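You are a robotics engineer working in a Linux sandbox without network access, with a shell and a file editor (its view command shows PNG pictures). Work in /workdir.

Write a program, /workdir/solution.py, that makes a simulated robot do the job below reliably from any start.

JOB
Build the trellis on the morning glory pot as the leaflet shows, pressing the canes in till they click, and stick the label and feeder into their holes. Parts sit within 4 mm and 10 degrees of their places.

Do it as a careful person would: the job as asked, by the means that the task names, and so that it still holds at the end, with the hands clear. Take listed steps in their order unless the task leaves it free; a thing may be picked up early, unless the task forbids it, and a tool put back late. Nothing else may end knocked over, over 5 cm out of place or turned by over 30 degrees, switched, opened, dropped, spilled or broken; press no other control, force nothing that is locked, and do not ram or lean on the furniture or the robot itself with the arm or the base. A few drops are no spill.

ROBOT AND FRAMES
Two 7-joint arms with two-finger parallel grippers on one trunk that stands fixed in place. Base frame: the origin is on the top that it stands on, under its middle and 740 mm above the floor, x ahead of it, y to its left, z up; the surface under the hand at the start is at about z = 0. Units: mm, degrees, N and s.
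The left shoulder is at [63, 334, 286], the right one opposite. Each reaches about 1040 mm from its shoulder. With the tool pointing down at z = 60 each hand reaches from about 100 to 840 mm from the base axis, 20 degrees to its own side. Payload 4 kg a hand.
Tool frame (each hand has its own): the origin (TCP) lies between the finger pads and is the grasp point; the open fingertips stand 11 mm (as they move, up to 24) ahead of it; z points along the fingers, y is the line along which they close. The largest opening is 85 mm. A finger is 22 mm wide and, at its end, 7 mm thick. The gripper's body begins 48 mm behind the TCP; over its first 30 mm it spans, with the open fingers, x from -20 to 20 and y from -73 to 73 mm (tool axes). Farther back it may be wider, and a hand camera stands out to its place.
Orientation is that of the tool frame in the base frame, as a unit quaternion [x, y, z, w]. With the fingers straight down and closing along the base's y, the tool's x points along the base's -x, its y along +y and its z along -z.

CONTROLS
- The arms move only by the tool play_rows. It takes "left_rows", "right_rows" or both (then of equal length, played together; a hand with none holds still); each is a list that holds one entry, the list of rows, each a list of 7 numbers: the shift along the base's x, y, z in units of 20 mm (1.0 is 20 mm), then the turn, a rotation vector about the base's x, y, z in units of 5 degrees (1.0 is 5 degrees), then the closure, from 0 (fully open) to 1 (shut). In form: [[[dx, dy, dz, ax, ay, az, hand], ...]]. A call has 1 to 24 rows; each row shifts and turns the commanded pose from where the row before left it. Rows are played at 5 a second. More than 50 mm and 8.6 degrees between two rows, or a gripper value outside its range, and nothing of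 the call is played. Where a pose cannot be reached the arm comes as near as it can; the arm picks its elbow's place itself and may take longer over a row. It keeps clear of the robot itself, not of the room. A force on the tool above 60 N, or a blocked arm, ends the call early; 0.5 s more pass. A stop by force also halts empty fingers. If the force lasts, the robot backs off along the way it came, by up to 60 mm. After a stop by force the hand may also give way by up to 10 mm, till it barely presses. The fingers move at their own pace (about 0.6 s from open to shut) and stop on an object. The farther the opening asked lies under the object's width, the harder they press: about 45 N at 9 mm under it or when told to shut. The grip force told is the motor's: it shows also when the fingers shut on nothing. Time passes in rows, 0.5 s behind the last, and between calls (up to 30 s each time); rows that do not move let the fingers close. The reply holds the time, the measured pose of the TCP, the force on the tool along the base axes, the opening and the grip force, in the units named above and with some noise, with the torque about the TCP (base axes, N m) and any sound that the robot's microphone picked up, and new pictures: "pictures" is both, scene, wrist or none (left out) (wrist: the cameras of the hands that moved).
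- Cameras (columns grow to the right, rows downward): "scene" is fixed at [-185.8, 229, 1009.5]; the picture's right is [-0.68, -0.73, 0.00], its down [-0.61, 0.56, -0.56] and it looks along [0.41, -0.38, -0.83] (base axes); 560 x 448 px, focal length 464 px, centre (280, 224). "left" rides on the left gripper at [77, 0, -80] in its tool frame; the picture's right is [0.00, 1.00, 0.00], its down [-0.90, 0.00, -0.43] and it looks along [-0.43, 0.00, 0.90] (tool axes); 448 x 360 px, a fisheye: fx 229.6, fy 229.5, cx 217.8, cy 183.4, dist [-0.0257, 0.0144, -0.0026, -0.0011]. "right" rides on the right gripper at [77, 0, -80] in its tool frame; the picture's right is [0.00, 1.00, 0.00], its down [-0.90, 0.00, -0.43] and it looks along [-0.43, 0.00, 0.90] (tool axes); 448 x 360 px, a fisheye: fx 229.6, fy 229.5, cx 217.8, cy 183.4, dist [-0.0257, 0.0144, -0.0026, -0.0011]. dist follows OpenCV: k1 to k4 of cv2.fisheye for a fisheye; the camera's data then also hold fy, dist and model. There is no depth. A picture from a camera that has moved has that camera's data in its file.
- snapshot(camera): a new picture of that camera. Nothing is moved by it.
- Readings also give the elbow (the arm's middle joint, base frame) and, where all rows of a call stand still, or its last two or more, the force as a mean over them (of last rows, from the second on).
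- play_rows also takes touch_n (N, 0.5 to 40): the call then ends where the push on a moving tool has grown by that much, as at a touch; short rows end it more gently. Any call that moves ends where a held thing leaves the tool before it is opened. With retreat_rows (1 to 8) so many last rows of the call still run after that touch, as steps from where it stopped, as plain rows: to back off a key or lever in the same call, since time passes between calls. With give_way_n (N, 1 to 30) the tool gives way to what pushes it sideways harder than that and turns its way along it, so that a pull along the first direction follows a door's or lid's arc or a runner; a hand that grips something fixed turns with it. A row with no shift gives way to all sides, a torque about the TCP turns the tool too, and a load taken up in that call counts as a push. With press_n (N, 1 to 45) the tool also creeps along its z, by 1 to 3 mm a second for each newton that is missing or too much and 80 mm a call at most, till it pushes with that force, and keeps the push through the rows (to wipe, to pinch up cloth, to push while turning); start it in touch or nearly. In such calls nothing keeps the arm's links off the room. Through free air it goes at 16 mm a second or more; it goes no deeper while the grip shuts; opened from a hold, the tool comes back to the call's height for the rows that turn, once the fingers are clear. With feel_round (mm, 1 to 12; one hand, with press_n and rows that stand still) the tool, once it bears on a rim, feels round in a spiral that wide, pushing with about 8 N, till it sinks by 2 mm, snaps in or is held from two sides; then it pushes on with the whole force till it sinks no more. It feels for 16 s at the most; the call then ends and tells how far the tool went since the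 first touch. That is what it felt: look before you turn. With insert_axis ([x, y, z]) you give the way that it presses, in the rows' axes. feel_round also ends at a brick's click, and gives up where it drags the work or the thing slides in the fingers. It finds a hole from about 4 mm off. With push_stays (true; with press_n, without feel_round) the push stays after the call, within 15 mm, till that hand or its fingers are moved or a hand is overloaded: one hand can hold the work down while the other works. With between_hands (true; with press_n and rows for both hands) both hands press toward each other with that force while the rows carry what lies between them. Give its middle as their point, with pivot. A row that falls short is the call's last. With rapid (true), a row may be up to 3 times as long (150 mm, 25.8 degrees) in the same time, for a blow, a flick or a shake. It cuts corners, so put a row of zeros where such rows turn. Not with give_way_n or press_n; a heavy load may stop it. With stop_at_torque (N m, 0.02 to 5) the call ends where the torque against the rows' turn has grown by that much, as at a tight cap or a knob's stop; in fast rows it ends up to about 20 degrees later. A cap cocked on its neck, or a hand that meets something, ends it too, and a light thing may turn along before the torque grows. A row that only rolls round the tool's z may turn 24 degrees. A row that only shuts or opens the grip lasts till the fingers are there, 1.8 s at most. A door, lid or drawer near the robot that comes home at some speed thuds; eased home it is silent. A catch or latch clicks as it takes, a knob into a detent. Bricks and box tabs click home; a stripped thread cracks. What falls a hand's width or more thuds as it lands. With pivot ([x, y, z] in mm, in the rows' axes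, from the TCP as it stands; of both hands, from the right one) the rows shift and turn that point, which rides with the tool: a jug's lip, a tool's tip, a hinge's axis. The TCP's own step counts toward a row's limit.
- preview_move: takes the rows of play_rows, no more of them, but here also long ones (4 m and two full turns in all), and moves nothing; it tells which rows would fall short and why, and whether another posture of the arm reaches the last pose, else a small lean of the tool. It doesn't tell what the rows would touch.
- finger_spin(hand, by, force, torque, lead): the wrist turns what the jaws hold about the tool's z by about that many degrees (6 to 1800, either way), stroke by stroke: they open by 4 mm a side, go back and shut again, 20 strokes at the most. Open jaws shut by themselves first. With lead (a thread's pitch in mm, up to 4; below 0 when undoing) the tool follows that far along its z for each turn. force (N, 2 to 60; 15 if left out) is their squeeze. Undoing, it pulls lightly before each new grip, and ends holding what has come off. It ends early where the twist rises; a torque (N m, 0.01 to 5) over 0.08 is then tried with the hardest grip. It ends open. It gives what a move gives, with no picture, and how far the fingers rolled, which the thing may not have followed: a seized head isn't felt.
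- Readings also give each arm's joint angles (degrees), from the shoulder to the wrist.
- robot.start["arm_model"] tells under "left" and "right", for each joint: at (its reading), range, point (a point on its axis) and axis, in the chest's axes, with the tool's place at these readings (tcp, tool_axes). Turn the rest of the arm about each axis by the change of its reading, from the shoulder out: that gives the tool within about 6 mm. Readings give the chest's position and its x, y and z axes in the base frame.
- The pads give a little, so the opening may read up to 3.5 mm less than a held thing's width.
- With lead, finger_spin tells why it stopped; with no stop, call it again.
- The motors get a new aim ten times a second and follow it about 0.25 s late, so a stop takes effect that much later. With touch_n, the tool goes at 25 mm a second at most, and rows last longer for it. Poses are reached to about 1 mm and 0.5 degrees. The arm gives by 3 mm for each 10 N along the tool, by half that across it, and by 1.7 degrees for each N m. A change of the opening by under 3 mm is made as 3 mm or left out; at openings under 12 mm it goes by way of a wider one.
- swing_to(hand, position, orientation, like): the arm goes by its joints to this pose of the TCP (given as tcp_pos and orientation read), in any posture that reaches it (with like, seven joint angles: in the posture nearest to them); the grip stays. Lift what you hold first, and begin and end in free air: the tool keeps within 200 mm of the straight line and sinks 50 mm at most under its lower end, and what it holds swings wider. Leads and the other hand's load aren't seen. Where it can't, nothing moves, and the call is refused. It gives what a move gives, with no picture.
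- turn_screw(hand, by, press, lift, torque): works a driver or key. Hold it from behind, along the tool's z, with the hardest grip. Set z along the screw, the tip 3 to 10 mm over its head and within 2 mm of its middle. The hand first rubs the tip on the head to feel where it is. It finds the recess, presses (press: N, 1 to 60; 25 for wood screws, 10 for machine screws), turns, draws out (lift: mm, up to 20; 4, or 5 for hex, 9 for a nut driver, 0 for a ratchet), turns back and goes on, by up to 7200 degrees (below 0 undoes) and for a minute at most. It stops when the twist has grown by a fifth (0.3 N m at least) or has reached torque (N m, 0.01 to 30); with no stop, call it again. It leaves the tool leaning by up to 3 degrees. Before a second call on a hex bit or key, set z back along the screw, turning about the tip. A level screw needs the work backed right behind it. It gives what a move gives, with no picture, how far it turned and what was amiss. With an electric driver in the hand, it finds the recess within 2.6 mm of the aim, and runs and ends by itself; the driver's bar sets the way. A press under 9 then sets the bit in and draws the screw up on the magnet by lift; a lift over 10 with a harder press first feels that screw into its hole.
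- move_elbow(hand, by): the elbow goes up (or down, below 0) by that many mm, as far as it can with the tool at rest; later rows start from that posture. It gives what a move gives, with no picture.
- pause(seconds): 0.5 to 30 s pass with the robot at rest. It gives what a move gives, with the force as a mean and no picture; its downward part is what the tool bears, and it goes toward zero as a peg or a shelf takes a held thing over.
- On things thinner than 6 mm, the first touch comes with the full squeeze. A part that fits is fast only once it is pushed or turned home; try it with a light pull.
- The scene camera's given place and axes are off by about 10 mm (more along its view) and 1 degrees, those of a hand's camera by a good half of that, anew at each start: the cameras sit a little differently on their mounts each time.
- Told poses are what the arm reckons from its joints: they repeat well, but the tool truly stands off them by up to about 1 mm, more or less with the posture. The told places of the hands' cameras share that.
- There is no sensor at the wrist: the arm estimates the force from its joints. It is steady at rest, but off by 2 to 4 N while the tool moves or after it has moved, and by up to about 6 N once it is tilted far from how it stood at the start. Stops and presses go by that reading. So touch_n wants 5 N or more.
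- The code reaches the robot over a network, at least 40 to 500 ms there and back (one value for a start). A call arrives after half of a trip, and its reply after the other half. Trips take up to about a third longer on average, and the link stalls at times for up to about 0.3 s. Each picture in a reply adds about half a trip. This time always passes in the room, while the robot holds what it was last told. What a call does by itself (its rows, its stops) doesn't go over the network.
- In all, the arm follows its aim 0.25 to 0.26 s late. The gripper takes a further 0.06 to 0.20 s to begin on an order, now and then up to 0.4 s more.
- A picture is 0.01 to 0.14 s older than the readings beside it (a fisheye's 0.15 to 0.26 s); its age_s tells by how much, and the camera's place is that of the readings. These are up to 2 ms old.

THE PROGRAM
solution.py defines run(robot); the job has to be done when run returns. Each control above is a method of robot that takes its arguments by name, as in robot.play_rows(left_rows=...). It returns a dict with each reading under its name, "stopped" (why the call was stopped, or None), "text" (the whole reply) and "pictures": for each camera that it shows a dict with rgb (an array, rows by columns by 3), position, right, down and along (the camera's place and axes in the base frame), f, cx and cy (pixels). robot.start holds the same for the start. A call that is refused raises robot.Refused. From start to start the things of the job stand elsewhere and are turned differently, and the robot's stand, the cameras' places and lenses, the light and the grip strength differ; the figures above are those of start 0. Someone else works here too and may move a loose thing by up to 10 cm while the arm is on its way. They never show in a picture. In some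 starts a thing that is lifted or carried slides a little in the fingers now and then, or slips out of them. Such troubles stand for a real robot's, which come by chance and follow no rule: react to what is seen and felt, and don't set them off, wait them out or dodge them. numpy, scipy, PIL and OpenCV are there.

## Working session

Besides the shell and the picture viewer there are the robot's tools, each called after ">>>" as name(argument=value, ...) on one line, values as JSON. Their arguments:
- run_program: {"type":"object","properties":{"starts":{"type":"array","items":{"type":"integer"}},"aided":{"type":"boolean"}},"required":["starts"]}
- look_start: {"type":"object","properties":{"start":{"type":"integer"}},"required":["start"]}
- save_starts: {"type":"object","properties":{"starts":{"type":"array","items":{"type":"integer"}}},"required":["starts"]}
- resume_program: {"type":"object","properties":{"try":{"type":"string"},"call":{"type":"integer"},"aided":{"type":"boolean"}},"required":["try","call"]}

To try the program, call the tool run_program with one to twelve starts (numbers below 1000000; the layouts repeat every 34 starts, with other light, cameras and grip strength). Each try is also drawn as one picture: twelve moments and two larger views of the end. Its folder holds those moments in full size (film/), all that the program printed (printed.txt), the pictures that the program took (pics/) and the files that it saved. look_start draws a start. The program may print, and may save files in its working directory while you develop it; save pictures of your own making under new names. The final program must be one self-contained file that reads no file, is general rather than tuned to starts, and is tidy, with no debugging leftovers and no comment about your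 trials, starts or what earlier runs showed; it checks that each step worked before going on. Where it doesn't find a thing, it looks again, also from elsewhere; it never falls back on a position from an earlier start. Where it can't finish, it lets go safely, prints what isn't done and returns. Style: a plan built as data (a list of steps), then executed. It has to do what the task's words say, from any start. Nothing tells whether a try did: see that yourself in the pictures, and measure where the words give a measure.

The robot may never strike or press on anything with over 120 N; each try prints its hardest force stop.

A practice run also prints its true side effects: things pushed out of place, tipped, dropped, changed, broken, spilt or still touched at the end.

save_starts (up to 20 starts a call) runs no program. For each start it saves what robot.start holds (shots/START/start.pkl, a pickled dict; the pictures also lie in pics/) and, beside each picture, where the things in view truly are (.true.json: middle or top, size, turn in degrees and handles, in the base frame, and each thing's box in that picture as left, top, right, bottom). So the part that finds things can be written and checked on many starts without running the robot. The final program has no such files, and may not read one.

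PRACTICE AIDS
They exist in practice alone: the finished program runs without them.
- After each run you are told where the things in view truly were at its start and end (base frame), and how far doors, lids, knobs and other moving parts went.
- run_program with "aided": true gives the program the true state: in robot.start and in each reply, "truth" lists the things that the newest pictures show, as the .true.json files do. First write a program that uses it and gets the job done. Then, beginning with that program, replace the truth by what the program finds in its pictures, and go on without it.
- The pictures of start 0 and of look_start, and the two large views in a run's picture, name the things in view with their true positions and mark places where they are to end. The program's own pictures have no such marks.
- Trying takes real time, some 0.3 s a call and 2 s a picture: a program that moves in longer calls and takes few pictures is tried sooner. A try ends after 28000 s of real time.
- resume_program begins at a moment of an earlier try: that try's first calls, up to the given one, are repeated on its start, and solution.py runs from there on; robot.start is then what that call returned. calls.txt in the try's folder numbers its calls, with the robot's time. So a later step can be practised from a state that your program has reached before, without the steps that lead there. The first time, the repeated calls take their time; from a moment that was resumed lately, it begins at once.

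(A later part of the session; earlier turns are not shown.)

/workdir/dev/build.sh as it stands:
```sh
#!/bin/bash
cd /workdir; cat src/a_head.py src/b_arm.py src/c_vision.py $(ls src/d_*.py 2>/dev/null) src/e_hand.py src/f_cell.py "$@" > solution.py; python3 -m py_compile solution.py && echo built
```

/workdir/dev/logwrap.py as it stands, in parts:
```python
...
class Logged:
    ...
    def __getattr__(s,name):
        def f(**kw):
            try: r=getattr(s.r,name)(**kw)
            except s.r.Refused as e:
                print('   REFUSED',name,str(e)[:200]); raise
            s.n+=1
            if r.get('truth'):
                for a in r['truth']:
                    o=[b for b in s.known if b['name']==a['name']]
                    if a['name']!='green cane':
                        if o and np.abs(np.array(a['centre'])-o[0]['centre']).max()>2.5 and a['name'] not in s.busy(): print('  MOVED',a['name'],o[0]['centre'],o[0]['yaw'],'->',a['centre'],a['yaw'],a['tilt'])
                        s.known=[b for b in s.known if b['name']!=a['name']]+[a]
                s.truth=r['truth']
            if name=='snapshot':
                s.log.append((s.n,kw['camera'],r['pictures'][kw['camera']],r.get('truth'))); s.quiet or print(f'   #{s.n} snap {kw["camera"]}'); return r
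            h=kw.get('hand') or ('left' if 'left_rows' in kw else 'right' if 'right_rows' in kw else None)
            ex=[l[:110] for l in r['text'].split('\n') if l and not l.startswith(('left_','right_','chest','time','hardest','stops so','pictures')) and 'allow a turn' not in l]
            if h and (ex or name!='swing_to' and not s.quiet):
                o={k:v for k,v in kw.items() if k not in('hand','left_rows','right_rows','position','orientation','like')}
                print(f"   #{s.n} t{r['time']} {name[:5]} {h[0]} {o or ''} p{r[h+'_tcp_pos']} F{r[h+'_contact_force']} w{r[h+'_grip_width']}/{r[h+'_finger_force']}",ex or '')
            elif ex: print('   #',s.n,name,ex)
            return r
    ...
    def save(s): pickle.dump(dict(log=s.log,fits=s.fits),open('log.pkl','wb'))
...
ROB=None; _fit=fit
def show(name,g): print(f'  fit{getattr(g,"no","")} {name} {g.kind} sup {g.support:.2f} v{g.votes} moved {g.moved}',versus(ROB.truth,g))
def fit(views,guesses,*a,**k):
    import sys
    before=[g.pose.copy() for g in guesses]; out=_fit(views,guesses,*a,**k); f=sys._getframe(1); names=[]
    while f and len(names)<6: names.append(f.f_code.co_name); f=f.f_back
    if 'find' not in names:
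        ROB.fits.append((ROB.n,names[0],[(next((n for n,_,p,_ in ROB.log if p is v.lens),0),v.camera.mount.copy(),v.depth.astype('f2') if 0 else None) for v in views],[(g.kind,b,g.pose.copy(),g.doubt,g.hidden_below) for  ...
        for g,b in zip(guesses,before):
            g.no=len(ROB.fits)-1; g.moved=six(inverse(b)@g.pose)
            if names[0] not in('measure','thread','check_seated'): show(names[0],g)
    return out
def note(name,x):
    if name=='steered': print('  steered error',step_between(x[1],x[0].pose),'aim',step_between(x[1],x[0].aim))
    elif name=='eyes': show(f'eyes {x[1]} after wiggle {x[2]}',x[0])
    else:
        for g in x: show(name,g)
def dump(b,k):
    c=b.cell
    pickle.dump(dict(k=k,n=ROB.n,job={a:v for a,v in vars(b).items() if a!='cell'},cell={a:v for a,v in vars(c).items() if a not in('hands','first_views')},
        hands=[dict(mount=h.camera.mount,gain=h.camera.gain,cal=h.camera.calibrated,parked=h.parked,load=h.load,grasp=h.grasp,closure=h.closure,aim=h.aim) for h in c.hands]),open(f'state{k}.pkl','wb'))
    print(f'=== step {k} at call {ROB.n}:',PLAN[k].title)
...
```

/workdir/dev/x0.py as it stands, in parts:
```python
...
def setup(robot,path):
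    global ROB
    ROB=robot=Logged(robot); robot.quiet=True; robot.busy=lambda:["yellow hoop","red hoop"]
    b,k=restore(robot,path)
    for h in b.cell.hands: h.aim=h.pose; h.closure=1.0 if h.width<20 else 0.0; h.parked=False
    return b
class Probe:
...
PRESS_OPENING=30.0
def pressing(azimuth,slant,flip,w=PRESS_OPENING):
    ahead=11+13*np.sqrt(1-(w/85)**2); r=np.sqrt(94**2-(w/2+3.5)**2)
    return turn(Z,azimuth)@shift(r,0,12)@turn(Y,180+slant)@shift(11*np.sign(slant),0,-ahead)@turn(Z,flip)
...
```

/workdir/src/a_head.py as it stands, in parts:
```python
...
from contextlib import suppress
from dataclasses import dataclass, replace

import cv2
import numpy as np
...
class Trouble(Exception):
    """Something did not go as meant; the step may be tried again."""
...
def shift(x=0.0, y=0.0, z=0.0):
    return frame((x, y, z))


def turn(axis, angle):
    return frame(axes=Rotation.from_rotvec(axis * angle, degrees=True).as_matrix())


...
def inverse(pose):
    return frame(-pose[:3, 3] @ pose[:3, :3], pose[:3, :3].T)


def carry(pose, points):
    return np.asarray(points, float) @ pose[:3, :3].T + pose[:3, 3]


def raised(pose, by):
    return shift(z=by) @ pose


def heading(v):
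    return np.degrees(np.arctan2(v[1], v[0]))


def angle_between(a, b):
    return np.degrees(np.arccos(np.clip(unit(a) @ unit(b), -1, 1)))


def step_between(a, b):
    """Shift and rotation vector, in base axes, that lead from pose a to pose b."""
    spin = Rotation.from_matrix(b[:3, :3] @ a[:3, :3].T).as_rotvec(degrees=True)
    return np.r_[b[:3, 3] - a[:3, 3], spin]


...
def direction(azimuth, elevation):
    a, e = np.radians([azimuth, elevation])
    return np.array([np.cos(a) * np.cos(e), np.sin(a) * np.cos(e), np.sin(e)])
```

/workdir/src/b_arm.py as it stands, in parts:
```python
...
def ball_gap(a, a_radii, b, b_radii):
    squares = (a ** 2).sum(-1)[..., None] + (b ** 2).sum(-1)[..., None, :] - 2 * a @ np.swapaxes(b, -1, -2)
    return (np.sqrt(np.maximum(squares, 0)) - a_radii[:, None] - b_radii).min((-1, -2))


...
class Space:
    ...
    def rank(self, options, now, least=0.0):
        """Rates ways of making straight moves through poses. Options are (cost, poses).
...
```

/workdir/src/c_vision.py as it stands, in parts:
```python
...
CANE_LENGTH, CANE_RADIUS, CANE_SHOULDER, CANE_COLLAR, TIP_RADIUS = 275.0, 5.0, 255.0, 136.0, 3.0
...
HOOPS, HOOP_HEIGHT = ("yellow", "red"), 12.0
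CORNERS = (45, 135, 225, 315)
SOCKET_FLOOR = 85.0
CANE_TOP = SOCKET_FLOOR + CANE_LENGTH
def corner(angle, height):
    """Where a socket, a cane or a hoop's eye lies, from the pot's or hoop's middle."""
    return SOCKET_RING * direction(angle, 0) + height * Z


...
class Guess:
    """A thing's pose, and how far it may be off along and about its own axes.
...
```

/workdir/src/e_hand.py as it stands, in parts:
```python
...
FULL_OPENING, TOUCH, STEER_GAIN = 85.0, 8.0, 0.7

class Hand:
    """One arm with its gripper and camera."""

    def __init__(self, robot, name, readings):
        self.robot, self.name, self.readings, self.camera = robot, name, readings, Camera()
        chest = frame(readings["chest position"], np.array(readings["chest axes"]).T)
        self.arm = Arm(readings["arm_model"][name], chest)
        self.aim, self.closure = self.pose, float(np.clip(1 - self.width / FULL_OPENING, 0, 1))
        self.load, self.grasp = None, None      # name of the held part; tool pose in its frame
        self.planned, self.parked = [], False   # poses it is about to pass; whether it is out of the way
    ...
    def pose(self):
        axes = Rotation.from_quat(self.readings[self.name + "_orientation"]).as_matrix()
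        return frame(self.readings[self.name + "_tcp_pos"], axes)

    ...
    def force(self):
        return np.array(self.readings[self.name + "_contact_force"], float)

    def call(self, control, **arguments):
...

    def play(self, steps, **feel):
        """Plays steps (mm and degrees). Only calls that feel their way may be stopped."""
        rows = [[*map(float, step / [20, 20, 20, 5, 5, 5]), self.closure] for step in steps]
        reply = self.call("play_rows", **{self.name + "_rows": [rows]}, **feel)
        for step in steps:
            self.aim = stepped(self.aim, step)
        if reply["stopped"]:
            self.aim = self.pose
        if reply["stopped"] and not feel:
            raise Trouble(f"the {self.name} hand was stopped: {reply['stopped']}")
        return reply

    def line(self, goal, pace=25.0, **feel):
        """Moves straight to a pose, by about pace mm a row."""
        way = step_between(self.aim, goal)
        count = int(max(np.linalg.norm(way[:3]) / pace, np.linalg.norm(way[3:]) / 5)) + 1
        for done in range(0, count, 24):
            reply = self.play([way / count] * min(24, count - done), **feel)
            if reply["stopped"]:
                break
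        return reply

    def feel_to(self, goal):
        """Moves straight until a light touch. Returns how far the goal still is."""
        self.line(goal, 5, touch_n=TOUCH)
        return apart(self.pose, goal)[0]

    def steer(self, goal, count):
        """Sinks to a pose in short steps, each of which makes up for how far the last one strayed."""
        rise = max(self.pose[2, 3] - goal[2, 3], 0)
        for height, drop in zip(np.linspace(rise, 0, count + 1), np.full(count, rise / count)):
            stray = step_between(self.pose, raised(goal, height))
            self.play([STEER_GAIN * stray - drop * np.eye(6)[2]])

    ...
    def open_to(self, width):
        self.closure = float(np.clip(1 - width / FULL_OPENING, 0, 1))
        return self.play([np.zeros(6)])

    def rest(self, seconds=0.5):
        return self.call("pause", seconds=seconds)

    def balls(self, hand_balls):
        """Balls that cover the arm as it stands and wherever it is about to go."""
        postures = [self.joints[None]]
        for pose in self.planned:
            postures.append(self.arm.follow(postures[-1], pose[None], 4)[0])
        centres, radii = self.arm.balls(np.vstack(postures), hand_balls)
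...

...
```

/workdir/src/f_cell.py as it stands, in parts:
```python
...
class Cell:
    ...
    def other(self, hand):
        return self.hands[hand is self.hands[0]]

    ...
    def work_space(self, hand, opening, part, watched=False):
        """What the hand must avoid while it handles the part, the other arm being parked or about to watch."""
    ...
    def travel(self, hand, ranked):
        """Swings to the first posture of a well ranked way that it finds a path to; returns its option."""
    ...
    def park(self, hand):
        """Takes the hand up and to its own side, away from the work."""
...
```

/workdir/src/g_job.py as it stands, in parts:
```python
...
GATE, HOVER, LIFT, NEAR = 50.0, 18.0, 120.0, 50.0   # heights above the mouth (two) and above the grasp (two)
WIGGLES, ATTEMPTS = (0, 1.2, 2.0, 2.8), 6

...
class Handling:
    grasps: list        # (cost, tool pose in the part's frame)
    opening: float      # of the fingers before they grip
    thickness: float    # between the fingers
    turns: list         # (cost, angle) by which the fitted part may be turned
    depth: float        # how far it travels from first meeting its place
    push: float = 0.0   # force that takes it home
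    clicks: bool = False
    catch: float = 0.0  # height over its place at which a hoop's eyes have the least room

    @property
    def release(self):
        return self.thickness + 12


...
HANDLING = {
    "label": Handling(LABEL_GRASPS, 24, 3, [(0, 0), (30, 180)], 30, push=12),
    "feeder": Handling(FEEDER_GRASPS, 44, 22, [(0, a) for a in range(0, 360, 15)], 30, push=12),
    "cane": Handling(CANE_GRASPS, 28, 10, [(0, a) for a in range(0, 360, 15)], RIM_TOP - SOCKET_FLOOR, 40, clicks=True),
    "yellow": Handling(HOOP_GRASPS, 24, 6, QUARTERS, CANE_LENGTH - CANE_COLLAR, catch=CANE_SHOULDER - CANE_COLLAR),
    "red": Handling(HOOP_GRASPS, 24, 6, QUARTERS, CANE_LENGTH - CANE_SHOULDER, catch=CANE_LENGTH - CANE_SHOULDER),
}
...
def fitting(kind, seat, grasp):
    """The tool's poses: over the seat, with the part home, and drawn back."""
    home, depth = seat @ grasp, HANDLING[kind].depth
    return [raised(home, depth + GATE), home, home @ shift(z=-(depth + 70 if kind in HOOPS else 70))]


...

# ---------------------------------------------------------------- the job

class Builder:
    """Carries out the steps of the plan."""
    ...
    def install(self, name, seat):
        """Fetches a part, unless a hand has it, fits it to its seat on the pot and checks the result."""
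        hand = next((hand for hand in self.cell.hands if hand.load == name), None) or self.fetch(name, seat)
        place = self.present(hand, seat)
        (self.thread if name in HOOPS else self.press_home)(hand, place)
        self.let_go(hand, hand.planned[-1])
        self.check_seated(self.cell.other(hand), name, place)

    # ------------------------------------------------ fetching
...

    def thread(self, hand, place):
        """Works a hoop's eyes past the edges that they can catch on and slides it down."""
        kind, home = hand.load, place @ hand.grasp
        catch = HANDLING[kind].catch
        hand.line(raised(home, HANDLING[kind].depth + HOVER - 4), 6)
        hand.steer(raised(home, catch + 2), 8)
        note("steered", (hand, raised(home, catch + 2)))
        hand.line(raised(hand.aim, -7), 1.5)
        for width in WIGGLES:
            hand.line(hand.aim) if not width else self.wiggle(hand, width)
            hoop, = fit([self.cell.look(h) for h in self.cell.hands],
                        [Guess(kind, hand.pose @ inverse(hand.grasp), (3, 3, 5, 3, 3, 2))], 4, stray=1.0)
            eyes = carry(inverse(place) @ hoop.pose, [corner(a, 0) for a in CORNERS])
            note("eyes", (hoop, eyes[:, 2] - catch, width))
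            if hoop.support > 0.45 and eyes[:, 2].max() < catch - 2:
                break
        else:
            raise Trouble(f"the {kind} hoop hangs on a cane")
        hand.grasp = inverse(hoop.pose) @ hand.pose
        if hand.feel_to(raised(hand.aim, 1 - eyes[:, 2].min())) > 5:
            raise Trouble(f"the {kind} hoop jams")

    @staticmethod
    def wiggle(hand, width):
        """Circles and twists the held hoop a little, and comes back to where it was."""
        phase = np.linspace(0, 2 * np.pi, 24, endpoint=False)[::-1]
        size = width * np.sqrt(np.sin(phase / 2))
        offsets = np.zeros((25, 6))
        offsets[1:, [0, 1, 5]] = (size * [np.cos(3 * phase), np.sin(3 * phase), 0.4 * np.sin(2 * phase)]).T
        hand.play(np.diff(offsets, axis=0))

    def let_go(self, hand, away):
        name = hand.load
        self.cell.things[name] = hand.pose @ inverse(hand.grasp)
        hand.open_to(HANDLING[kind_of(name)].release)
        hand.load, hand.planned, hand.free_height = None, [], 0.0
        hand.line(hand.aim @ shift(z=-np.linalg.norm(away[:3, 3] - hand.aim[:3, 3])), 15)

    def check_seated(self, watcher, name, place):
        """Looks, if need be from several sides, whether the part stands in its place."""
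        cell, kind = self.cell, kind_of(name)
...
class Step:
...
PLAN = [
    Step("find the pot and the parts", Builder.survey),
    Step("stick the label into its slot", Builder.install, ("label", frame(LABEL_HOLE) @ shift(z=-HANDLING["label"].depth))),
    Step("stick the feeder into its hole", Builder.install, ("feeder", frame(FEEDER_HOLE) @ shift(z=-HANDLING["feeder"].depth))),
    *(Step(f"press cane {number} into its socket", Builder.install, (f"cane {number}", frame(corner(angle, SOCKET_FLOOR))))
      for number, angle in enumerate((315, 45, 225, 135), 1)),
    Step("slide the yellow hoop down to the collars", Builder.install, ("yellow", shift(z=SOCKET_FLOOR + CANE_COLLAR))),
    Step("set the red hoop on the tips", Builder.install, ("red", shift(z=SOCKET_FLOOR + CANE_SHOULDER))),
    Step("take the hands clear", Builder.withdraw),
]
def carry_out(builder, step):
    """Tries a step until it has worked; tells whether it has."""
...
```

View /workdir/runs/029_start9/film.png

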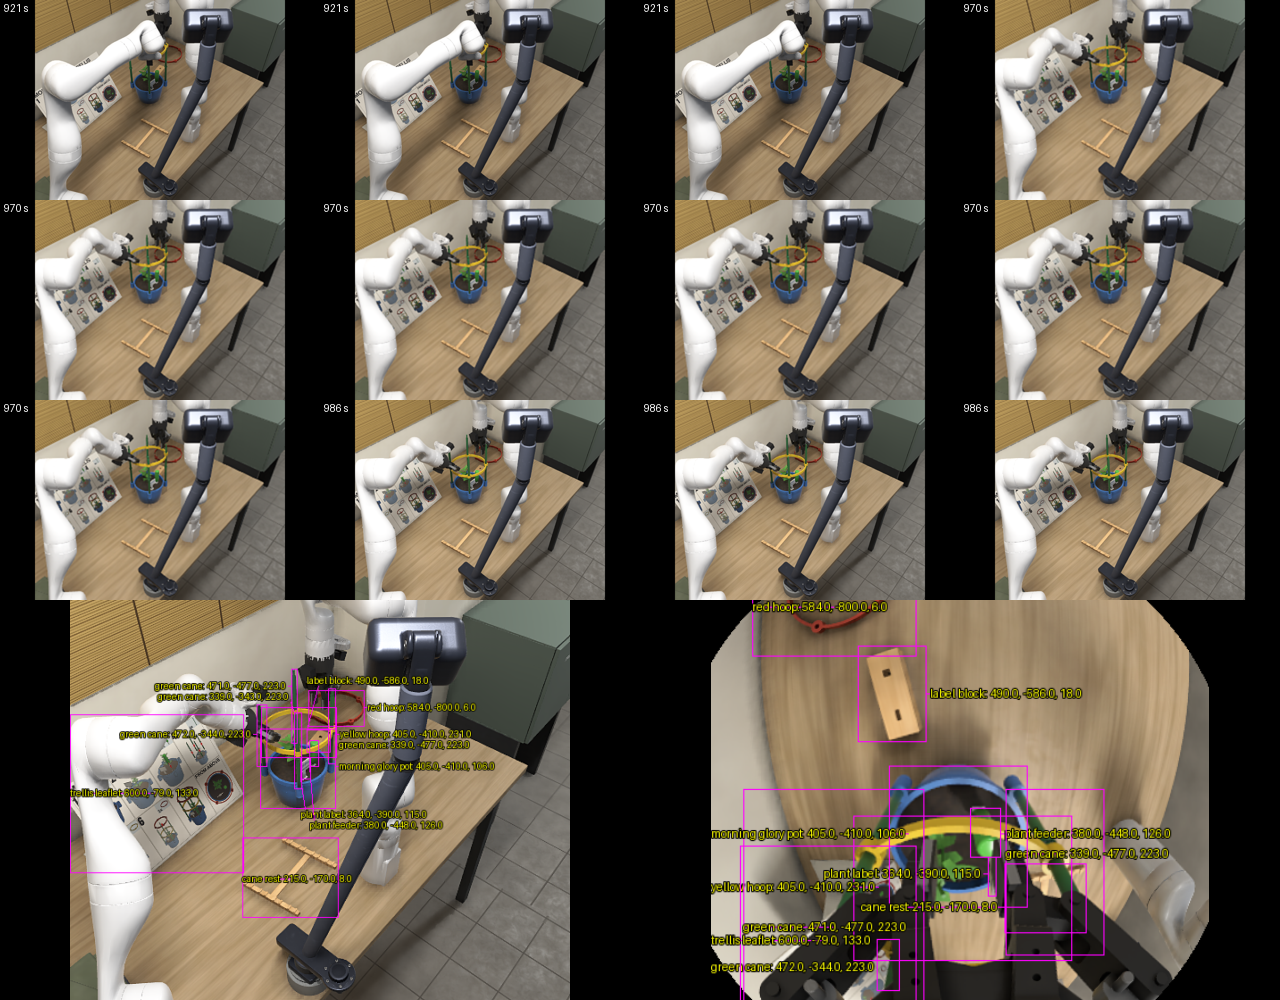

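```bash
cd /workdir && cp -r src src_old1 && cat dev/mock.py && python3 - <<'EOF'
import re
p='src/e_hand.py'; s=open(p).read()
old=s[s.index("    def play(self, steps, **feel):"):s.index("    def line(self")]
new='''    def play(self, steps, **feel):
        return play_together({self: steps}, **feel)

'''
s=s.replace(old,new)
s=s.replace('''class Hand:
''','''def play_together(steps_of, **feel):
    """Plays steps (mm and degrees) for each hand. Only calls that feel their way may be stopped."""
    rows = {hand.name + "_rows": [[[*map(float, step / [20, 20, 20, 5, 5, 5]), hand.closure] for step in steps]]
            for hand, steps in steps_of.items()}
    reply = next(iter(steps_of)).call("play_rows", **rows, **feel)
    for hand, steps in steps_of.items():
        hand.aim = hand.pose if reply["stopped"] else reduce(stepped, steps, hand.aim)
    if reply["stopped"] and not feel:
        raise Trouble(reply["stopped"])
    return reply


class Hand:
''')
open(p,'w').write(s)
p='src/a_head.py'; s=open(p).read()
s=s.replace("from dataclasses import dataclass, replace\n","from dataclasses import dataclass, replace\nfrom functools import reduce\n")
open(p,'w').write(s)

p='src/g_job.py'; s=open(p).read()
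s=s.replace("WIGGLES, ATTEMPTS = (0, 1.2, 2.0, 2.8), 6","PRESS_OPENING, PRESS_LIMIT, ATTEMPTS = 30.0, 38.0, 6")
s=s.replace("    catch: float = 0.0  # height over its place at which a hoop's eyes have the least room\n","")
s=s.replace('''QUARTERS, CANE_LENGTH - CANE_COLLAR, catch=CANE_SHOULDER - CANE_COLLAR),''','''QUARTERS, 17),''')
s=s.replace('''QUARTERS, CANE_LENGTH - CANE_SHOULDER, catch=CANE_LENGTH - CANE_SHOULDER),''','''QUARTERS, 8),''')
s=s.replace('''home @ shift(z=-(depth + 70 if kind in HOOPS else 70))]''','''home @ shift(z=-70)]''')
s=s.replace('''# ---------------------------------------------------------------- the job
''','''def pressing(azimuth, slant, flip):
    """The tool pose, in a hoop's frame, at which the foremost edges of both fingers rest on the hoop."""
    return (turn(Z, azimuth) @ shift(92, 0, HOOP_HEIGHT) @ turn(Y, 180 + slant)
            @ shift(11 * np.sign(slant), 0, -23) @ turn(Z, flip))


# ---------------------------------------------------------------- the job
''')
old=s[s.index("    def thread(self, hand, place):"):s.index("    def let_go(")]
new='''    def thread(self, hand, place):
        """Lowers a hoop's eyes over the tips of the canes."""
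        kind, home = hand.load, place @ hand.grasp
        depth = HANDLING[kind].depth
        hand.line(raised(home, depth + HOVER - 4), 6)
        hand.steer(raised(home, depth + 3), 4)
        note("steered", (hand, raised(home, depth + 3)))
        hand.feel_to(raised(hand.aim, -depth - 3))
        hoop = self.hoop_on_canes(kind, hand.pose @ inverse(hand.grasp), list(map(self.cell.look, self.cell.hands)))
        if hoop is None:
            raise Trouble(f"the {kind} hoop's eyes are not over the tips")
        hand.grasp = inverse(hoop) @ hand.pose

    def hoop_on_canes(self, kind, pose, views):
        """The hoop's pose if the views show a cane in each of its eyes."""
        tips, hoop = fit(views, [Guess("tips", self.cell.things["pot"], (4, 4, 1, 0, 0, 2)),
                                 Guess(kind, pose, (4, 4, 8, 3, 3, 2))], 5, stray=0.7)
        eyes = carry(inverse(tips.pose) @ hoop.pose, [corner(a, 0) for a in CORNERS])
        note("eyes", (tips, hoop, np.c_[np.abs(eyes[:, :2]) - corner(45, 0)[:2], eyes[:, 2] - CANE_TOP]))
        aside = np.linalg.norm(np.abs(eyes[:, :2]) - corner(45, 0)[:2], axis=1)
        return hoop.pose if hoop.support > 0.45 and aside.max() < 4.5 and eyes[:, 2].max() < CANE_TOP else None

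    def push_down(self, name, height):
        """Pushes a threaded hoop down to that height with both hands, for it jams when it tilts."""
        cell, hoop = self.cell, self.cell.things[name]
        place = shift(*hoop[:2, 3], height) @ turn(Z, heading(hoop[:2, 0]))
        rise = max(carry(hoop, corner(a, 0))[2] for a in CORNERS) - height
        homes = self.flank(name, place, CANE_TOP + 15 - height)
        for hand, home in homes.items():
            hand.feel_to(raised(home, rise + 6))
        reached = self.bear_down(homes)
        play_together({hand: [np.eye(6)[2] * 8] * 4 for hand in homes}, touch_n=PRESS_LIMIT)
        cell.things[name] = raised(place, max(reached, 0))
        if reached > 3:
            raise Trouble(f"the {name} hoop jams")
        self.check_seated(cell.hands[1], name, place)

    def flank(self, name, place, height):
        """Brings the hands over opposite sides of a hoop; returns their poses with the hoop at its place."""
        cell, pairs = self.cell, []
        spaces = {hand: cell.work_space(hand, PRESS_OPENING, name) for hand in cell.hands}
        for side, off in itertools.product(range(0, 360, 90), (0, 15, -15)):
            ways = []
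            for (hand, space), azimuth in zip(spaces.items(), (side + off, side + off + 180)):
                stances = [(0.15 * slant, place @ pressing(azimuth, slant, flip)) for slant in range(0, 76, 15) for flip in (0, 180)]
                ranked = space.rank([(cost, [raised(home, height), home]) for cost, home in stances], hand.joints, 2)
                ways.append([(cost, stances[which][1], q, hand.arm.balls(q[None], space.hand_balls)) for cost, which, q in ranked[:20]])
            gaps = [(ball_gap(*left[3], *right[3])[0], left, right) for left, right in itertools.product(*ways)]
            rated = [(abs(off) + left[0] + right[0] + max(50 - gap, 0), left, right) for gap, left, right in gaps if gap > 20]
            pairs += sorted(rated, key=lambda pair: pair[0])[:1]
        note("pairs", [(round(p[0]), [round(angle_between(w[1][:3, 2], -Z)) for w in p[1:]]) for p in sorted(pairs, key=lambda pair: pair[0])])
        for _, *ways in sorted(pairs, key=lambda pair: pair[0]):
            with suppress(NoWay):
                cell.park(cell.hands[1])
                for hand, (cost, _, q, _) in zip(cell.hands, ways):
                    hand.open_to(PRESS_OPENING)
                    cell.travel(hand, [(cost, 0, q)])
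                return {hand: way[1] for hand, way in zip(cell.hands, ways)}
        raise Trouble(f"the hands can't get at both sides of the {name} hoop")

    @staticmethod
    def bear_down(homes):
        """Sinks both hands at one level until they bear firmly at their homes or are stuck; returns how high they are."""
        next(iter(homes)).rest()
        unloaded = np.array([hand.force[2] for hand in homes])
        for _ in range(90):
            level = np.mean([hand.pose[2, 3] - home[2, 3] for hand, home in homes.items()])
            pushes = [hand.force[2] for hand in homes] - unloaded
            note("bear", ([hand.pose[2, 3] - home[2, 3] for hand, home in homes.items()], pushes))
            if pushes.max() > PRESS_LIMIT or (level < 1 and pushes.min() > 12) or level < -6:
                break
            drop = 7 if 10 < level and pushes.max() < 15 else 3
            play_together({hand: [STEER_GAIN * step_between(hand.pose, raised(home, level - drop)) / 2] * 2
                           for hand, home in homes.items()})
        return level

'''
s=s.replace(old,new)
s=s.replace('''        self.check_seated(self.cell.other(hand), name, place)
''','''        if name not in HOOPS:
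            self.check_seated(self.cell.other(hand), name, place)
''')
old=s[s.index('    Step("slide the yellow hoop'):s.index('    Step("take the hands clear"')]
new='''    Step("thread the yellow hoop on the canes", Builder.install, ("yellow", shift(z=CANE_TOP - HANDLING["yellow"].depth))),
    Step("push the yellow hoop down to the collars", Builder.push_down, ("yellow", SOCKET_FLOOR + CANE_COLLAR)),
    Step("thread the red hoop on the tips", Builder.install, ("red", shift(z=CANE_TOP - HANDLING["red"].depth))),
    Step("push the red hoop down to the shoulders", Builder.push_down, ("red", SOCKET_FLOOR + CANE_SHOULDER)),
'''
s=s.replace(old,new)
open(p,'w').write(s)

p='dev/logwrap.py'; s=open(p).read()
s=s.replace('''    elif name=='eyes': show(f'eyes {x[1]} after wiggle {x[2]}',x[0])
''','''    elif name=='eyes': show('eyes',x[0]); show('eyes '+' '.join(str(e.round(1)) for e in x[2]),x[1])
    elif name=='pairs': print('  pairs',x)
    elif name=='bear': print('  bear',np.round(x[0],1),np.round(x[1]))
''').replace("('measure','thread','check_seated')","('measure','hoop_on_canes','check_seated')")
s=s.replace("h and (ex or name!='swing_to' and not s.quiet)","h and (ex or name!='swing_to' and not s.quiet and not('left_rows' in kw and 'right_rows' in kw))")
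open(p,'w').write(s)
EOF
cat > dev/x1.py <<'EOF'
def run(robot):
    b=setup(robot,'/workdir/runs/012_start9/state7.pkl'); L,R=b.cell.hands; c=b.cell
    P=Probe(b,R,'yellow',b.cell.things['pot'],shift(405.3,-409.8,348)@turn(Z,-0.7))
    P('start'); R.load='yellow'; R.grasp=P.grasp
    def level(z=0): return shift(*P.pot[:2,3],340+z)@turn(Z,heading(P.pot[:2,0]))
    def Q(tag): P.grasp=None; return P(tag)
    R.line(raised(R.aim,3)); R.steer(shift(2.2,0.8)@level(3)@R.grasp,3); P('off')
    b.let_go(R,R.aim@shift(z=-70)); Q('free')
    for k,step in list(enumerate(PLAN))[8:]:
        dump(b,k); ROB.quiet=k<9
        if not carry_out(b,step): break
    ROB.save()
EOF
dev/build.sh src/g_job.py dev/logwrap.py dev/x0.py dev/x1.py
```

```text
import sys; sys.path.insert(0,'/workdir')
import pickle,json,time,numpy as np, solution as S
from solution import *
np.set_printoptions(precision=1,suppress=True,linewidth=200)
class Mock:
    Refused=RuntimeError
    def __init__(s,st):
        s.start=st; s.r={k:v for k,v in st.items() if k!='pictures'}; s.n=0; s.swings=0
        s.H={n:Hand(None,n,dict(s.r)) for n in('left','right')}; s.pose={n:s.H[n].pose for n in s.H}; s.cell=None; s.minslack=99
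    def out(s): s.n+=1; return dict(s.r,stopped=None,text='heard: snap')
    def set(s,h,q,p):
        s.pose[h]=p; s.r[h+'_joint angles']=list(q); s.r[h+'_tcp_pos']=list(p[:3,3]); s.r[h+'_orientation']=list(Rotation.from_matrix(p[:3,:3]).as_quat())
    def swing_to(s,hand,position,orientation,like):
        s.swings+=1; s.set(hand,like,frame(position,Rotation.from_quat(orientation).as_matrix())); return s.out()
    def play_rows(s,**k):
        h='left' if 'left_rows' in k else 'right'; q=np.array([s.r[h+'_joint angles']]); p=s.pose[h]
        for row in k[h+'_rows'][0]:
            st=np.array(row[:6])*[20,20,20,5,5,5]; p=frame(p[:3,3]+st[:3],nudge(st)[:3,:3]@p[:3,:3]); q,left=s.H[h].arm.follow(q,p[None],4)
            s.minslack=min(s.minslack,Arm.slack(q)[0]); w=85*(1-row[6])
        s.set(h,q[0],p); s.r[h+'_grip_width']=w if w>1 else s.thick; s.r[h+'_contact_force']=[0,0,0]; return s.out()
    def pause(s,seconds): return s.out()
    def snapshot(s,camera):
        c=s.pose[camera]@CAMERA_IN_TOOL; pic=dict(s.start['pictures'][camera],position=c[:3,3],right=c[:3,0],down=c[:3,1],along=c[:3,2]); return dict(s.out(),pictures={camera:pic})
def truth(s):
    T=json.load(open(f'/workdir/shots/{s}/truth.json')); t=lambda n:[a for a in T if a['name']==n]; th={}
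    a=t('morning glory pot')[0]; th['pot']=[shift(*a['centre'][:2])@turn(Z,a['yaw']+90)]
    for n in('yellow','red'): a=t(n+' hoop')[0]; th[n]=[shift(*a['centre'][:2])@turn(Z,a['yaw'])]
    for n in('label','feeder'): a=t('plant '+n)[0]; th[n]=[shift(*a['centre'][:2],6)@turn(Z,a['yaw']+90)]
    a=t('trellis leaflet')[0]; th['leaflet']=[shift(*a['centre'][:2])@turn(Z,a['yaw']+90)]
    th['cane']=[shift(*a['centre'][:2])@turn(Z,(a['yaw']+90)%180-90+90)@lying('cane',16.5) for a in t('green cane')]
    return th
def fake_fit(views,guesses,*a,**k):
    for g in guesses: g.support,g.votes=1,100
    return guesses
def play(s,verbose=True):
    st=pickle.load(open(f'/workdir/shots/{s}/start.pkl','rb')); th=truth(s); rob=Mock(st); b=Builder(rob); cell=b.cell
    S.fit=fake_fit; S.find=lambda views,kind,fallen=False: th[kind][(len(cell.seats)-2)%len(th[kind]) if kind=='cane' else 0]
    info=[]; lr=Cell.look_round; cg=Builder.reach_over
    def look_round(self,hand,target,*a,**k):
        V=lr(self,hand,target,*a,**k); W=[v.pose[:3,3]-target for v in V]
        info.append(f"{max(min(a,180-a) for a in [angle_between(u,w) for u in W for w in W]):.0f}/{max(map(np.linalg.norm,W))/10:.0f}"); return V
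    def choose(self,name,seat):
        h,g=cg(self,name,seat); k=[i for i,x in enumerate(HANDLING[kind_of(name)].grasps) if x[1] is g][0]; info.append(f'{name[0]}{name[-1]}:{h.name[0].upper()}{k}'); return h,g
    Cell.look_round=look_round; Builder.reach_over=choose; t0=time.time()
    try:
        for step in PLAN:
            if step.arguments: rob.thick=HANDLING[kind_of(step.arguments[0])].thickness
            step.action(b,*step.arguments)
        res='OK'
    except Trouble as e:
        import traceback; res=f"FAIL {step.title}: {e} @"+">".join(f.name for f in traceback.extract_tb(e.__traceback__)[1:])
    Cell.look_round=lr; Builder.reach_over=cg
    print(s,res,f'calls {rob.n} sw {rob.swings} slack {rob.minslack:.0f} {time.time()-t0:.0f}s',' '.join(info) if verbose else '',flush=True)
if __name__=='__main__':
    for s in map(int,sys.argv[1:]): play(s)
built
```

>>> resume_program(try="012_start9", call=454, aided=true)

```text
start 9: the program ran to its end; ended at 1273 s after 248 calls; force stops 0; side effects: none; picture: runs/030_start9/film.png
truly, at the start (base frame, mm): yellow hoop middle [146.0, -654.0, 6.0], turned -46.0 degrees; red hoop middle [584.0, -800.0, 6.0], turned 26.0 degrees; plant label middle [483.0, -557.0, 51.0], turned -77.0 degrees; plant feeder middle [497.0, -617.0, 62.0], turned -77.0 degrees; green cane middle [151.0, -176.0, 17.0], turned -172.0 degrees; green cane middle [193.0, -171.0, 17.0], turned 8.0 degrees; green cane middle [237.0, -165.0, 17.0], turned 8.0 degrees; green cane middle [280.0, -159.0, 17.0], turned 8.0 degrees; morning glory pot middle [405.0, -410.0, 106.0], turned -90.0 degrees; label block middle [490.0, -586.0, 18.0], turned -77.0 degrees; trellis leaflet middle [600.0, -79.0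, 133.0], turned -85.0 degrees
truly, at the end (base frame, mm): yellow hoop middle [405.0, -410.0, 226.0], turned -90.0 degrees; red hoop middle [405.0, -410.0, 346.0], turned 90.0 degrees; plant label middle [364.0, -390.0, 115.0], turned -91.0 degrees; plant feeder middle [379.0, -448.0, 126.0], turned -8.0 degrees; green cane middle [339.0, -343.0, 223.0], turned -105.0 degrees; green cane middle [471.0, -477.0, 223.0], turned 72.0 degrees; green cane middle [338.0, -476.0, 223.0], turned 73.0 degrees; green cane middle [472.0, -344.0, 223.0], turned -60.0 degrees
 v251 moved [-0.31 -0.33 -0.84  0.    0.   -0.  ] at [ 404.4  -409.6   105.16] err [-0.6   0.4  -0.84] yaw -0.2/-90.0 tilt 0.0/0
  fit3 measure red sup 0.93 v283 moved [ 4.83  2.85 -1.68  0.27  0.16  2.99] at [ 402.73 -405.54  382.25] err [-0.27  0.46  0.25] yaw 92.8/93.0 tilt 0.4/1
   #615 t1213.9 play_ r  p[312.6, -421.1, 399.5] F[-2.8, 0.5, 0.6] w7.3/58.1 
   #616 t1215.0 play_ r  p[313.2, -420.6, 396.9] F[-1.4, 0.2, 0.5] w7.3/58.0 
   #617 t1215.8 play_ r  p[312.5, -421.4, 394.3] F[-3.4, 0.3, -0.2] w7.3/58.6 
   #618 t1216.7 play_ r  p[313.3, -420.5, 391.6] F[-1.9, 1.4, 0.4] w7.3/59.2 
   #619 t1217.6 play_ r  p[313.3, -421.3, 388.5] F[-0.1, 1.5, -0.7] w7.3/58.4 
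  steered error [ 0.36 -0.3  -0.34 -0.02  0.19 -0.27] aim [ 0.12 -0.27  0.13  0.05  0.05 -0.22]
   #620 t1218.8 play_ r {'touch_n': 8.0} p[313.4, -421.1, 379.1] F[-2.2, 1.4, 3.4] w7.3/58.0 
   #622 snap left
   #624 snap right
  fit4 eyes tips sup 0.45 v97 moved [-0.4  -0.55 -1.06  0.    0.   -0.11] at [ 404.3  -409.82  104.94] err [-0.7   0.18 -1.06] yaw -0.3/-90.0 tilt 0.0/0
  fit4 eyes [-0.8 -0.5 -6.9] [-1.1  0.5 -7. ] [ 1.1  0.2 -6.3] [ 0.8 -0.2 -6.1] red sup 0.95 v172 moved [-0.33 -0.35 -0.15 -0.28 -0.01  0.11] at [ 405.22 -410.18  358.37] err [-0.78 -0.18  0.37] yaw 89.8/90.0 tilt 0.3/0
   #625 t1222.7 play_ r  p[313.6, -421.2, 377.9] F[-0.8, 0.3, -0.1] w18.2/0.0 
   #626 t1224.4 play_ r  p[312.5, -421.8, 447.1] F[-2.4, 0.6, -2.3] w18.2/0.0 
=== step 10 at call 626: push the red hoop down to the shoulders
  pairs [(13, [45, 0]), (27, [30, 0]), (29, [45, 0])]
   #628 t1228.3 play_ l  p[303.5, -308.5, 469.8] F[-0.1, -3.9, 0.6] w30.0/0.1 
   #631 t1235.8 play_ r  p[225.0, -615.8, 539.7] F[-1.0, -1.4, -1.5] w30.0/0.1 
   #634 t1240.4 play_ l {'touch_n': 8.0} p[405.3, -309.0, 395.0] F[-0.7, -2.9, -0.2] w30.0/0.1 
   #635 t1241.9 play_ r {'touch_n': 8.0} p[404.9, -502.1, 394.1] F[-1.7, 0.0, 0.6] w30.0/0.1 
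  bear [19.1 19.1] [0. 0.]
  bear [14.5 14.4] [ 2. -1.]
  bear [8.1 9.4] [-2. -1.]
  bear [7.6 6.9] [-2. -0.]
  bear [5.6 5.7] [-1.  3.]
  bear [5.1 5.7] [1. 7.]
  bear [5.1 5.5] [3. 9.]
  bear [3.9 4.1] [ 4. 11.]
  bear [2.2 2.5] [ 6. 10.]
  bear [0.5 0.6] [ 5. 11.]
  bear [0.  0.2] [ 7. 15.]
  bear [0.  0.1] [10. 18.]
  bear [-0.2  0.1] [12. 22.]
  bear [-0.2  0.1] [14. 26.]
   #652 snap right
  fit5 seated red sup 0.73 v61 moved [-0.44  0.76  0.3  -0.07  0.14 -0.14] at [ 404.49 -410.59  346.3 ] err [-0.51 -0.59  0.3 ] yaw 89.6/90.0 tilt 0.2/0
=== step 11 at call 652: take the hands clear
```

```bash
cd /workdir && cut -c1-220 runs/030_start9/printed.txt | head -60 | grep -v "^   #" | awk '/bear/{printf "%s |",substr($0,8);next}{print}'
```

```text
start F [-2.9 -0.4  1. ] hoop [ 404.9 -410.   342.3] -0.7 tips [ 404.9 -410.2] -0.24 eyes [ 0.4 -0.6  1.6] [0.8 0.8 2.2] [ 0.8 -0.3  3. ] [-0.9  0.2  2.4] ct [0, 0, 0, 0] ([405.0, -410.0, 106.0], -90.0, 0)
off F [-1.7  0.3 -1.1] hoop [ 407.1 -409.4  342.8] -0.23 tips [ 404.8 -410.3] -0.25 eyes [1.9 0.5 2.8] [2.5 0.5 2.4] [3.5 0.4 2.7] [1.9 1.2 3.1] ct [0, 0, 0, 0] ([405.0, -410.0, 106.0], -90.0, 0)
free F [ 0.4 -0.3 -0.3] hoop [ 407.  -409.3  339.7] -0.25 tips [ 404.8 -410.4] -0.24 eyes [ 1.9  0.5 -0.2] [ 2.1  1.1 -0.2] [ 3.   1.1 -0.4] [ 1.7  1.6 -0.4] ct [0, 0, 0, 0] ([405.0, -410.0, 106.0], -90.0, 0)
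=== step 8 at call 427: push the yellow hoop down to the collars
  pairs [(23, [45, 0]), (43, [45, 30])]
[128.  128.5] [0. 0.] |[123.5 122.8] [-1. -2.] |[118.8 119.3] [0. 1.] |[118.8 119.2] [5. 9.] |[118.6 119.1] [10. 19.] |[118.6 119.1] [12. 22.] |[118.7 119. ] [14. 26.] |[118.6 119. ] [16. 29.] |[118.6 119. ] [18. 32.] |[118.6 118.9] [20. 35.] |[118.6 119.1] [23. 40.] |push the yellow hoop down to the collars: the yellow hoop jams
  pairs [(17, [45, 0]), (40, [45, 30])]
[124.  124.9] [0. 0.] |[119.6 119.4] [-0. -0.] |[118.9 119.5] [5. 9.] |[118.9 119.5] [ 8. 17.] |[118.9 119.4] [10. 21.] |[118.9 119.4] [11. 27.] |[118.9 119.4] [13. 31.] |[118.9 119.4] [15. 34.] |[118.9 119.3] [17. 37.] |[118.9 119.3] [19. 40.] |push the yellow hoop down to the collars: the yellow hoop jams
  pairs [(17, [45, 0]), (40, [45, 30])]
[125.2 124.9] [0. 0.] |[120.5 120.7] [ 2. -1.] |[118.7 119.2] [4. 4.] |[118.7 119.4] [ 7. 14.] |[118.7 119.3] [13. 20.] |[118.9 119.2] [14. 25.] |[118.8 119.2] [15. 30.] |[118.8 119.1] [18. 35.] |[118.8 119.1] [19. 36.] |[118.8 119. ] [20. 41.] |push the yellow hoop down to the collars: the yellow hoop jams
  pairs [(17, [45, 0]), (40, [45, 30])]
[125.2 125.5] [0. 0.] |[120.7 120.4] [ 1. -0.] |[119.  119.4] [3. 6.] |[118.9 119.3] [ 6. 15.] |[118.8 119.2] [10. 23.] |[118.9 119.2] [13. 28.] |[118.8 119.1] [14. 31.] |[118.9 119.1] [16. 35.] |[118.9 119.1] [18. 37.] |[118.8 119.1] [19. 41.] |push the yellow hoop down to the collars: the yellow hoop jams
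  pairs [(17, [45, 0]), (40, [45, 30])]
[125.5 125.2] [0. 0.] |[120.7 120.4] [-1. -1.] |[117.9 116.9] [3. 2.] |[116.9 114.6] [5. 6.] |[104.2 107.2] [-1. -1.] |
```

View /workdir/runs/030_start9/film.png

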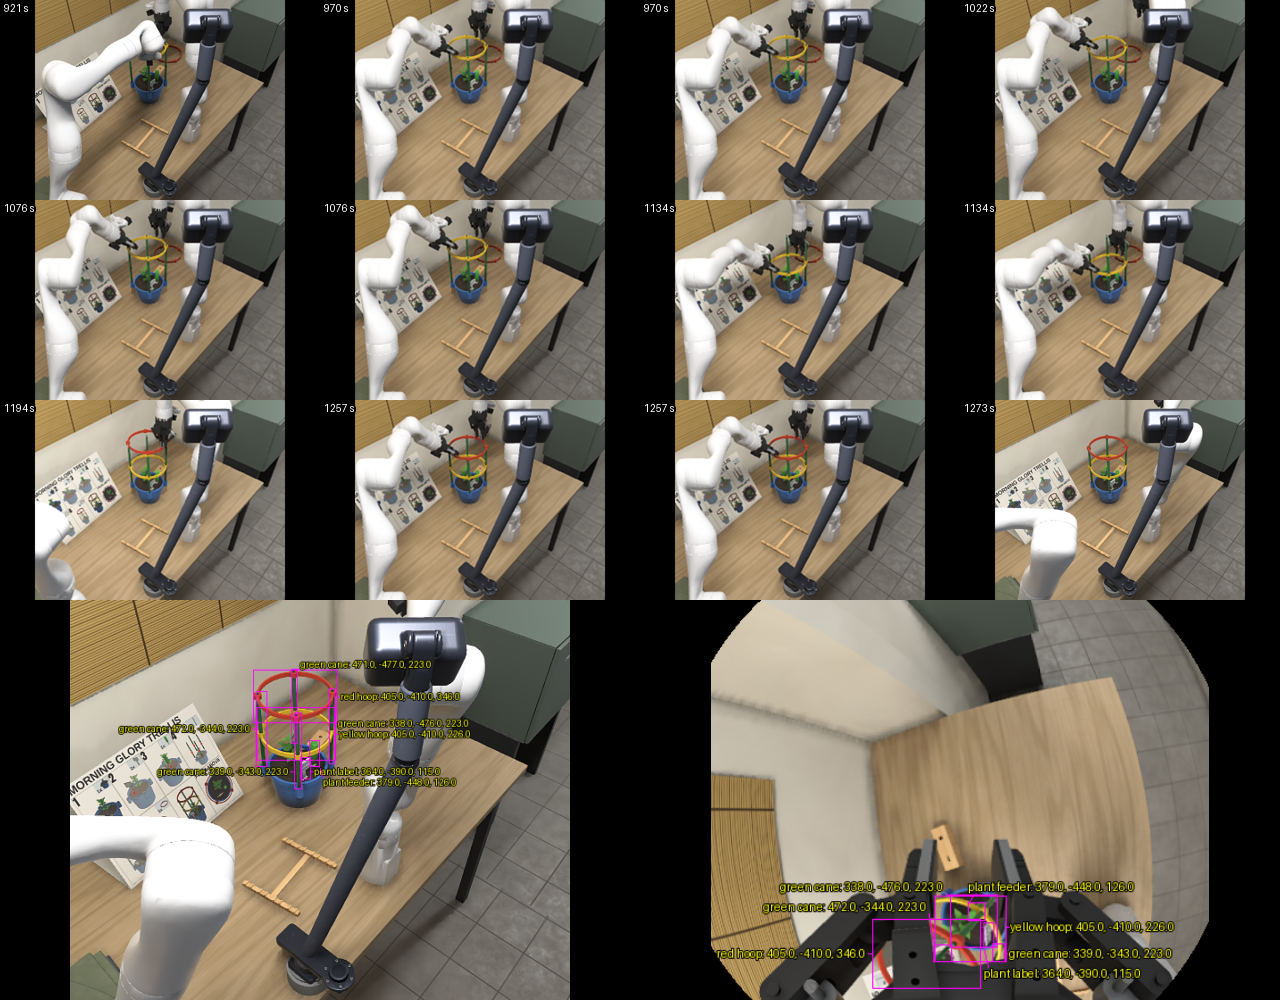

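```bash
cd /workdir && cut -c1-220 runs/030_start9/printed.txt | sed -n '60,100p' | grep -v "^   #" | awk '/bear/{printf "%s |",substr($0,8);next}{print}'
cat > dev/x1.py <<'EOF'
def run(robot):
    b=setup(robot,'/workdir/runs/012_start9/state7.pkl'); L,R=b.cell.hands; c=b.cell
    P=Probe(b,R,'yellow',b.cell.things['pot'],shift(405.3,-409.8,348)@turn(Z,-0.7))
    P('start'); R.load='yellow'; R.grasp=P.grasp
    def level(z=0): return shift(*P.pot[:2,3],340+z)@turn(Z,heading(P.pot[:2,0]))
    def Q(tag): P.grasp=None; return P(tag)
    R.line(raised(R.aim,3)); R.steer(shift(1.6,0.8)@level(3)@turn(Z,0.5)@R.grasp,3); P('off')
    b.let_go(R,R.aim@shift(z=-70)); Q('free'); hoop=P.hoop
    place=shift(*hoop[:2,3],340)@turn(Z,heading(hoop[:2,0]))
    homes=b.flank('yellow',place,35)
    for h,home in homes.items(): h.line(raised(home,4),8)
    L.rest(); f0=np.array([h.force for h in homes])
    def show(tag): print(tag,[(h.pose[:3,3]-home[:3,3]).round(1).tolist() for h,home in homes.items()],(np.array([h.force for h in homes])-f0).round().tolist())
    for _ in range(8):
        lv=np.mean([h.pose[2,3]-home[2,3] for h,home in homes.items()])
        play_together({h:[0.7*step_between(h.pose,raised(home,lv-2))] for h,home in homes.items()}); show('down')
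        if min(np.array([h.force[2] for h in homes])-f0[:,2])>3: break
    Q('touch')
    def circle(r,tw):
        ph=np.linspace(0,4*np.pi,24); size=np.minimum(1,np.minimum(ph,ph[::-1])/1.6)
        offs=[place@shift(*(r*s*direction(np.degrees(p),0)))@turn(Z,tw*s*np.sin(1.5*p))@inverse(place) for p,s in zip(ph,size)]
        play_together({h:[step_between(a@h.aim,b@h.aim) for a,b in zip(offs,offs[1:])] for h in homes})
    for r,tw in ((1.5,0.5),(2.5,0.8),(3.5,1.0)):
        circle(r,tw); show(f'circle {r}'); e=Q('   ')
        if e[:,2].max()<-1.5: break
    print(b.bear_down({h:raised(home,-20) for h,home in homes.items()})); P.hoop=level(-20); Q('end')
    ROB.save()
EOF
dev/build.sh src/g_job.py dev/logwrap.py dev/x0.py dev/x1.py
```

```text
[104.2 107.2] [-1. -1.] |[103.8 103.9] [3. 5.] |[101.7  99.7] [6. 6.] |[101.   97.1] [11.  9.] |[98.2 94.9] [15. 11.] |[92.5 90.4] [15. 11.] |[87.9 87.1] [14. 13.] |[82.5 81.8] [15. 12.] |[80.8 80. ] [16. 11.] |[78.6 78.3] [15. 11.] |[75.6 75.6] [16.  9.] |[74.3 74.5] [14. 11.] |[69.1 69.5] [16. 10.] |[67.  66.8] [15. 10.] |[65.2 65.2] [16. 10.] |[62.5 63. ] [16. 10.] |[61.2 61.4] [15. 11.] |[58.  58.6] [14.  9.] |[54.2 53.8] [15. 10.] |[49.5 49.1] [14. 12.] |[43.2 43.1] [14.  9.] |[39.4 39.3] [16. 11.] |[36.7 36.5] [15. 11.] |[35.8 35.4] [15. 12.] |[32.8 32.9] [16. 10.] |[31.  30.9] [15. 10.] |[28.6 28.8] [16. 10.] |[26.2 26.6] [15. 10.] |[24.1 23.9] [14. 10.] |[19.5 19.4] [15.  9.] |[16.9 17. ] [16. 10.] |[15.3 15.1] [17.  9.] |[13.6 13.1] [17. 10.] |[11. 11.] [16. 11.] |[8.5 8.8] [15. 10.] |[6.3 6.4] [15.  9.] |[3.5 3.8] [14.  8.] |[1.4 1.7] [14. 10.] |[-1.2 -0.8] [14.  9.] |[-1.3 -0.7] [15. 11.] |[-1.3 -0.7] [17. 16.] |built
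```

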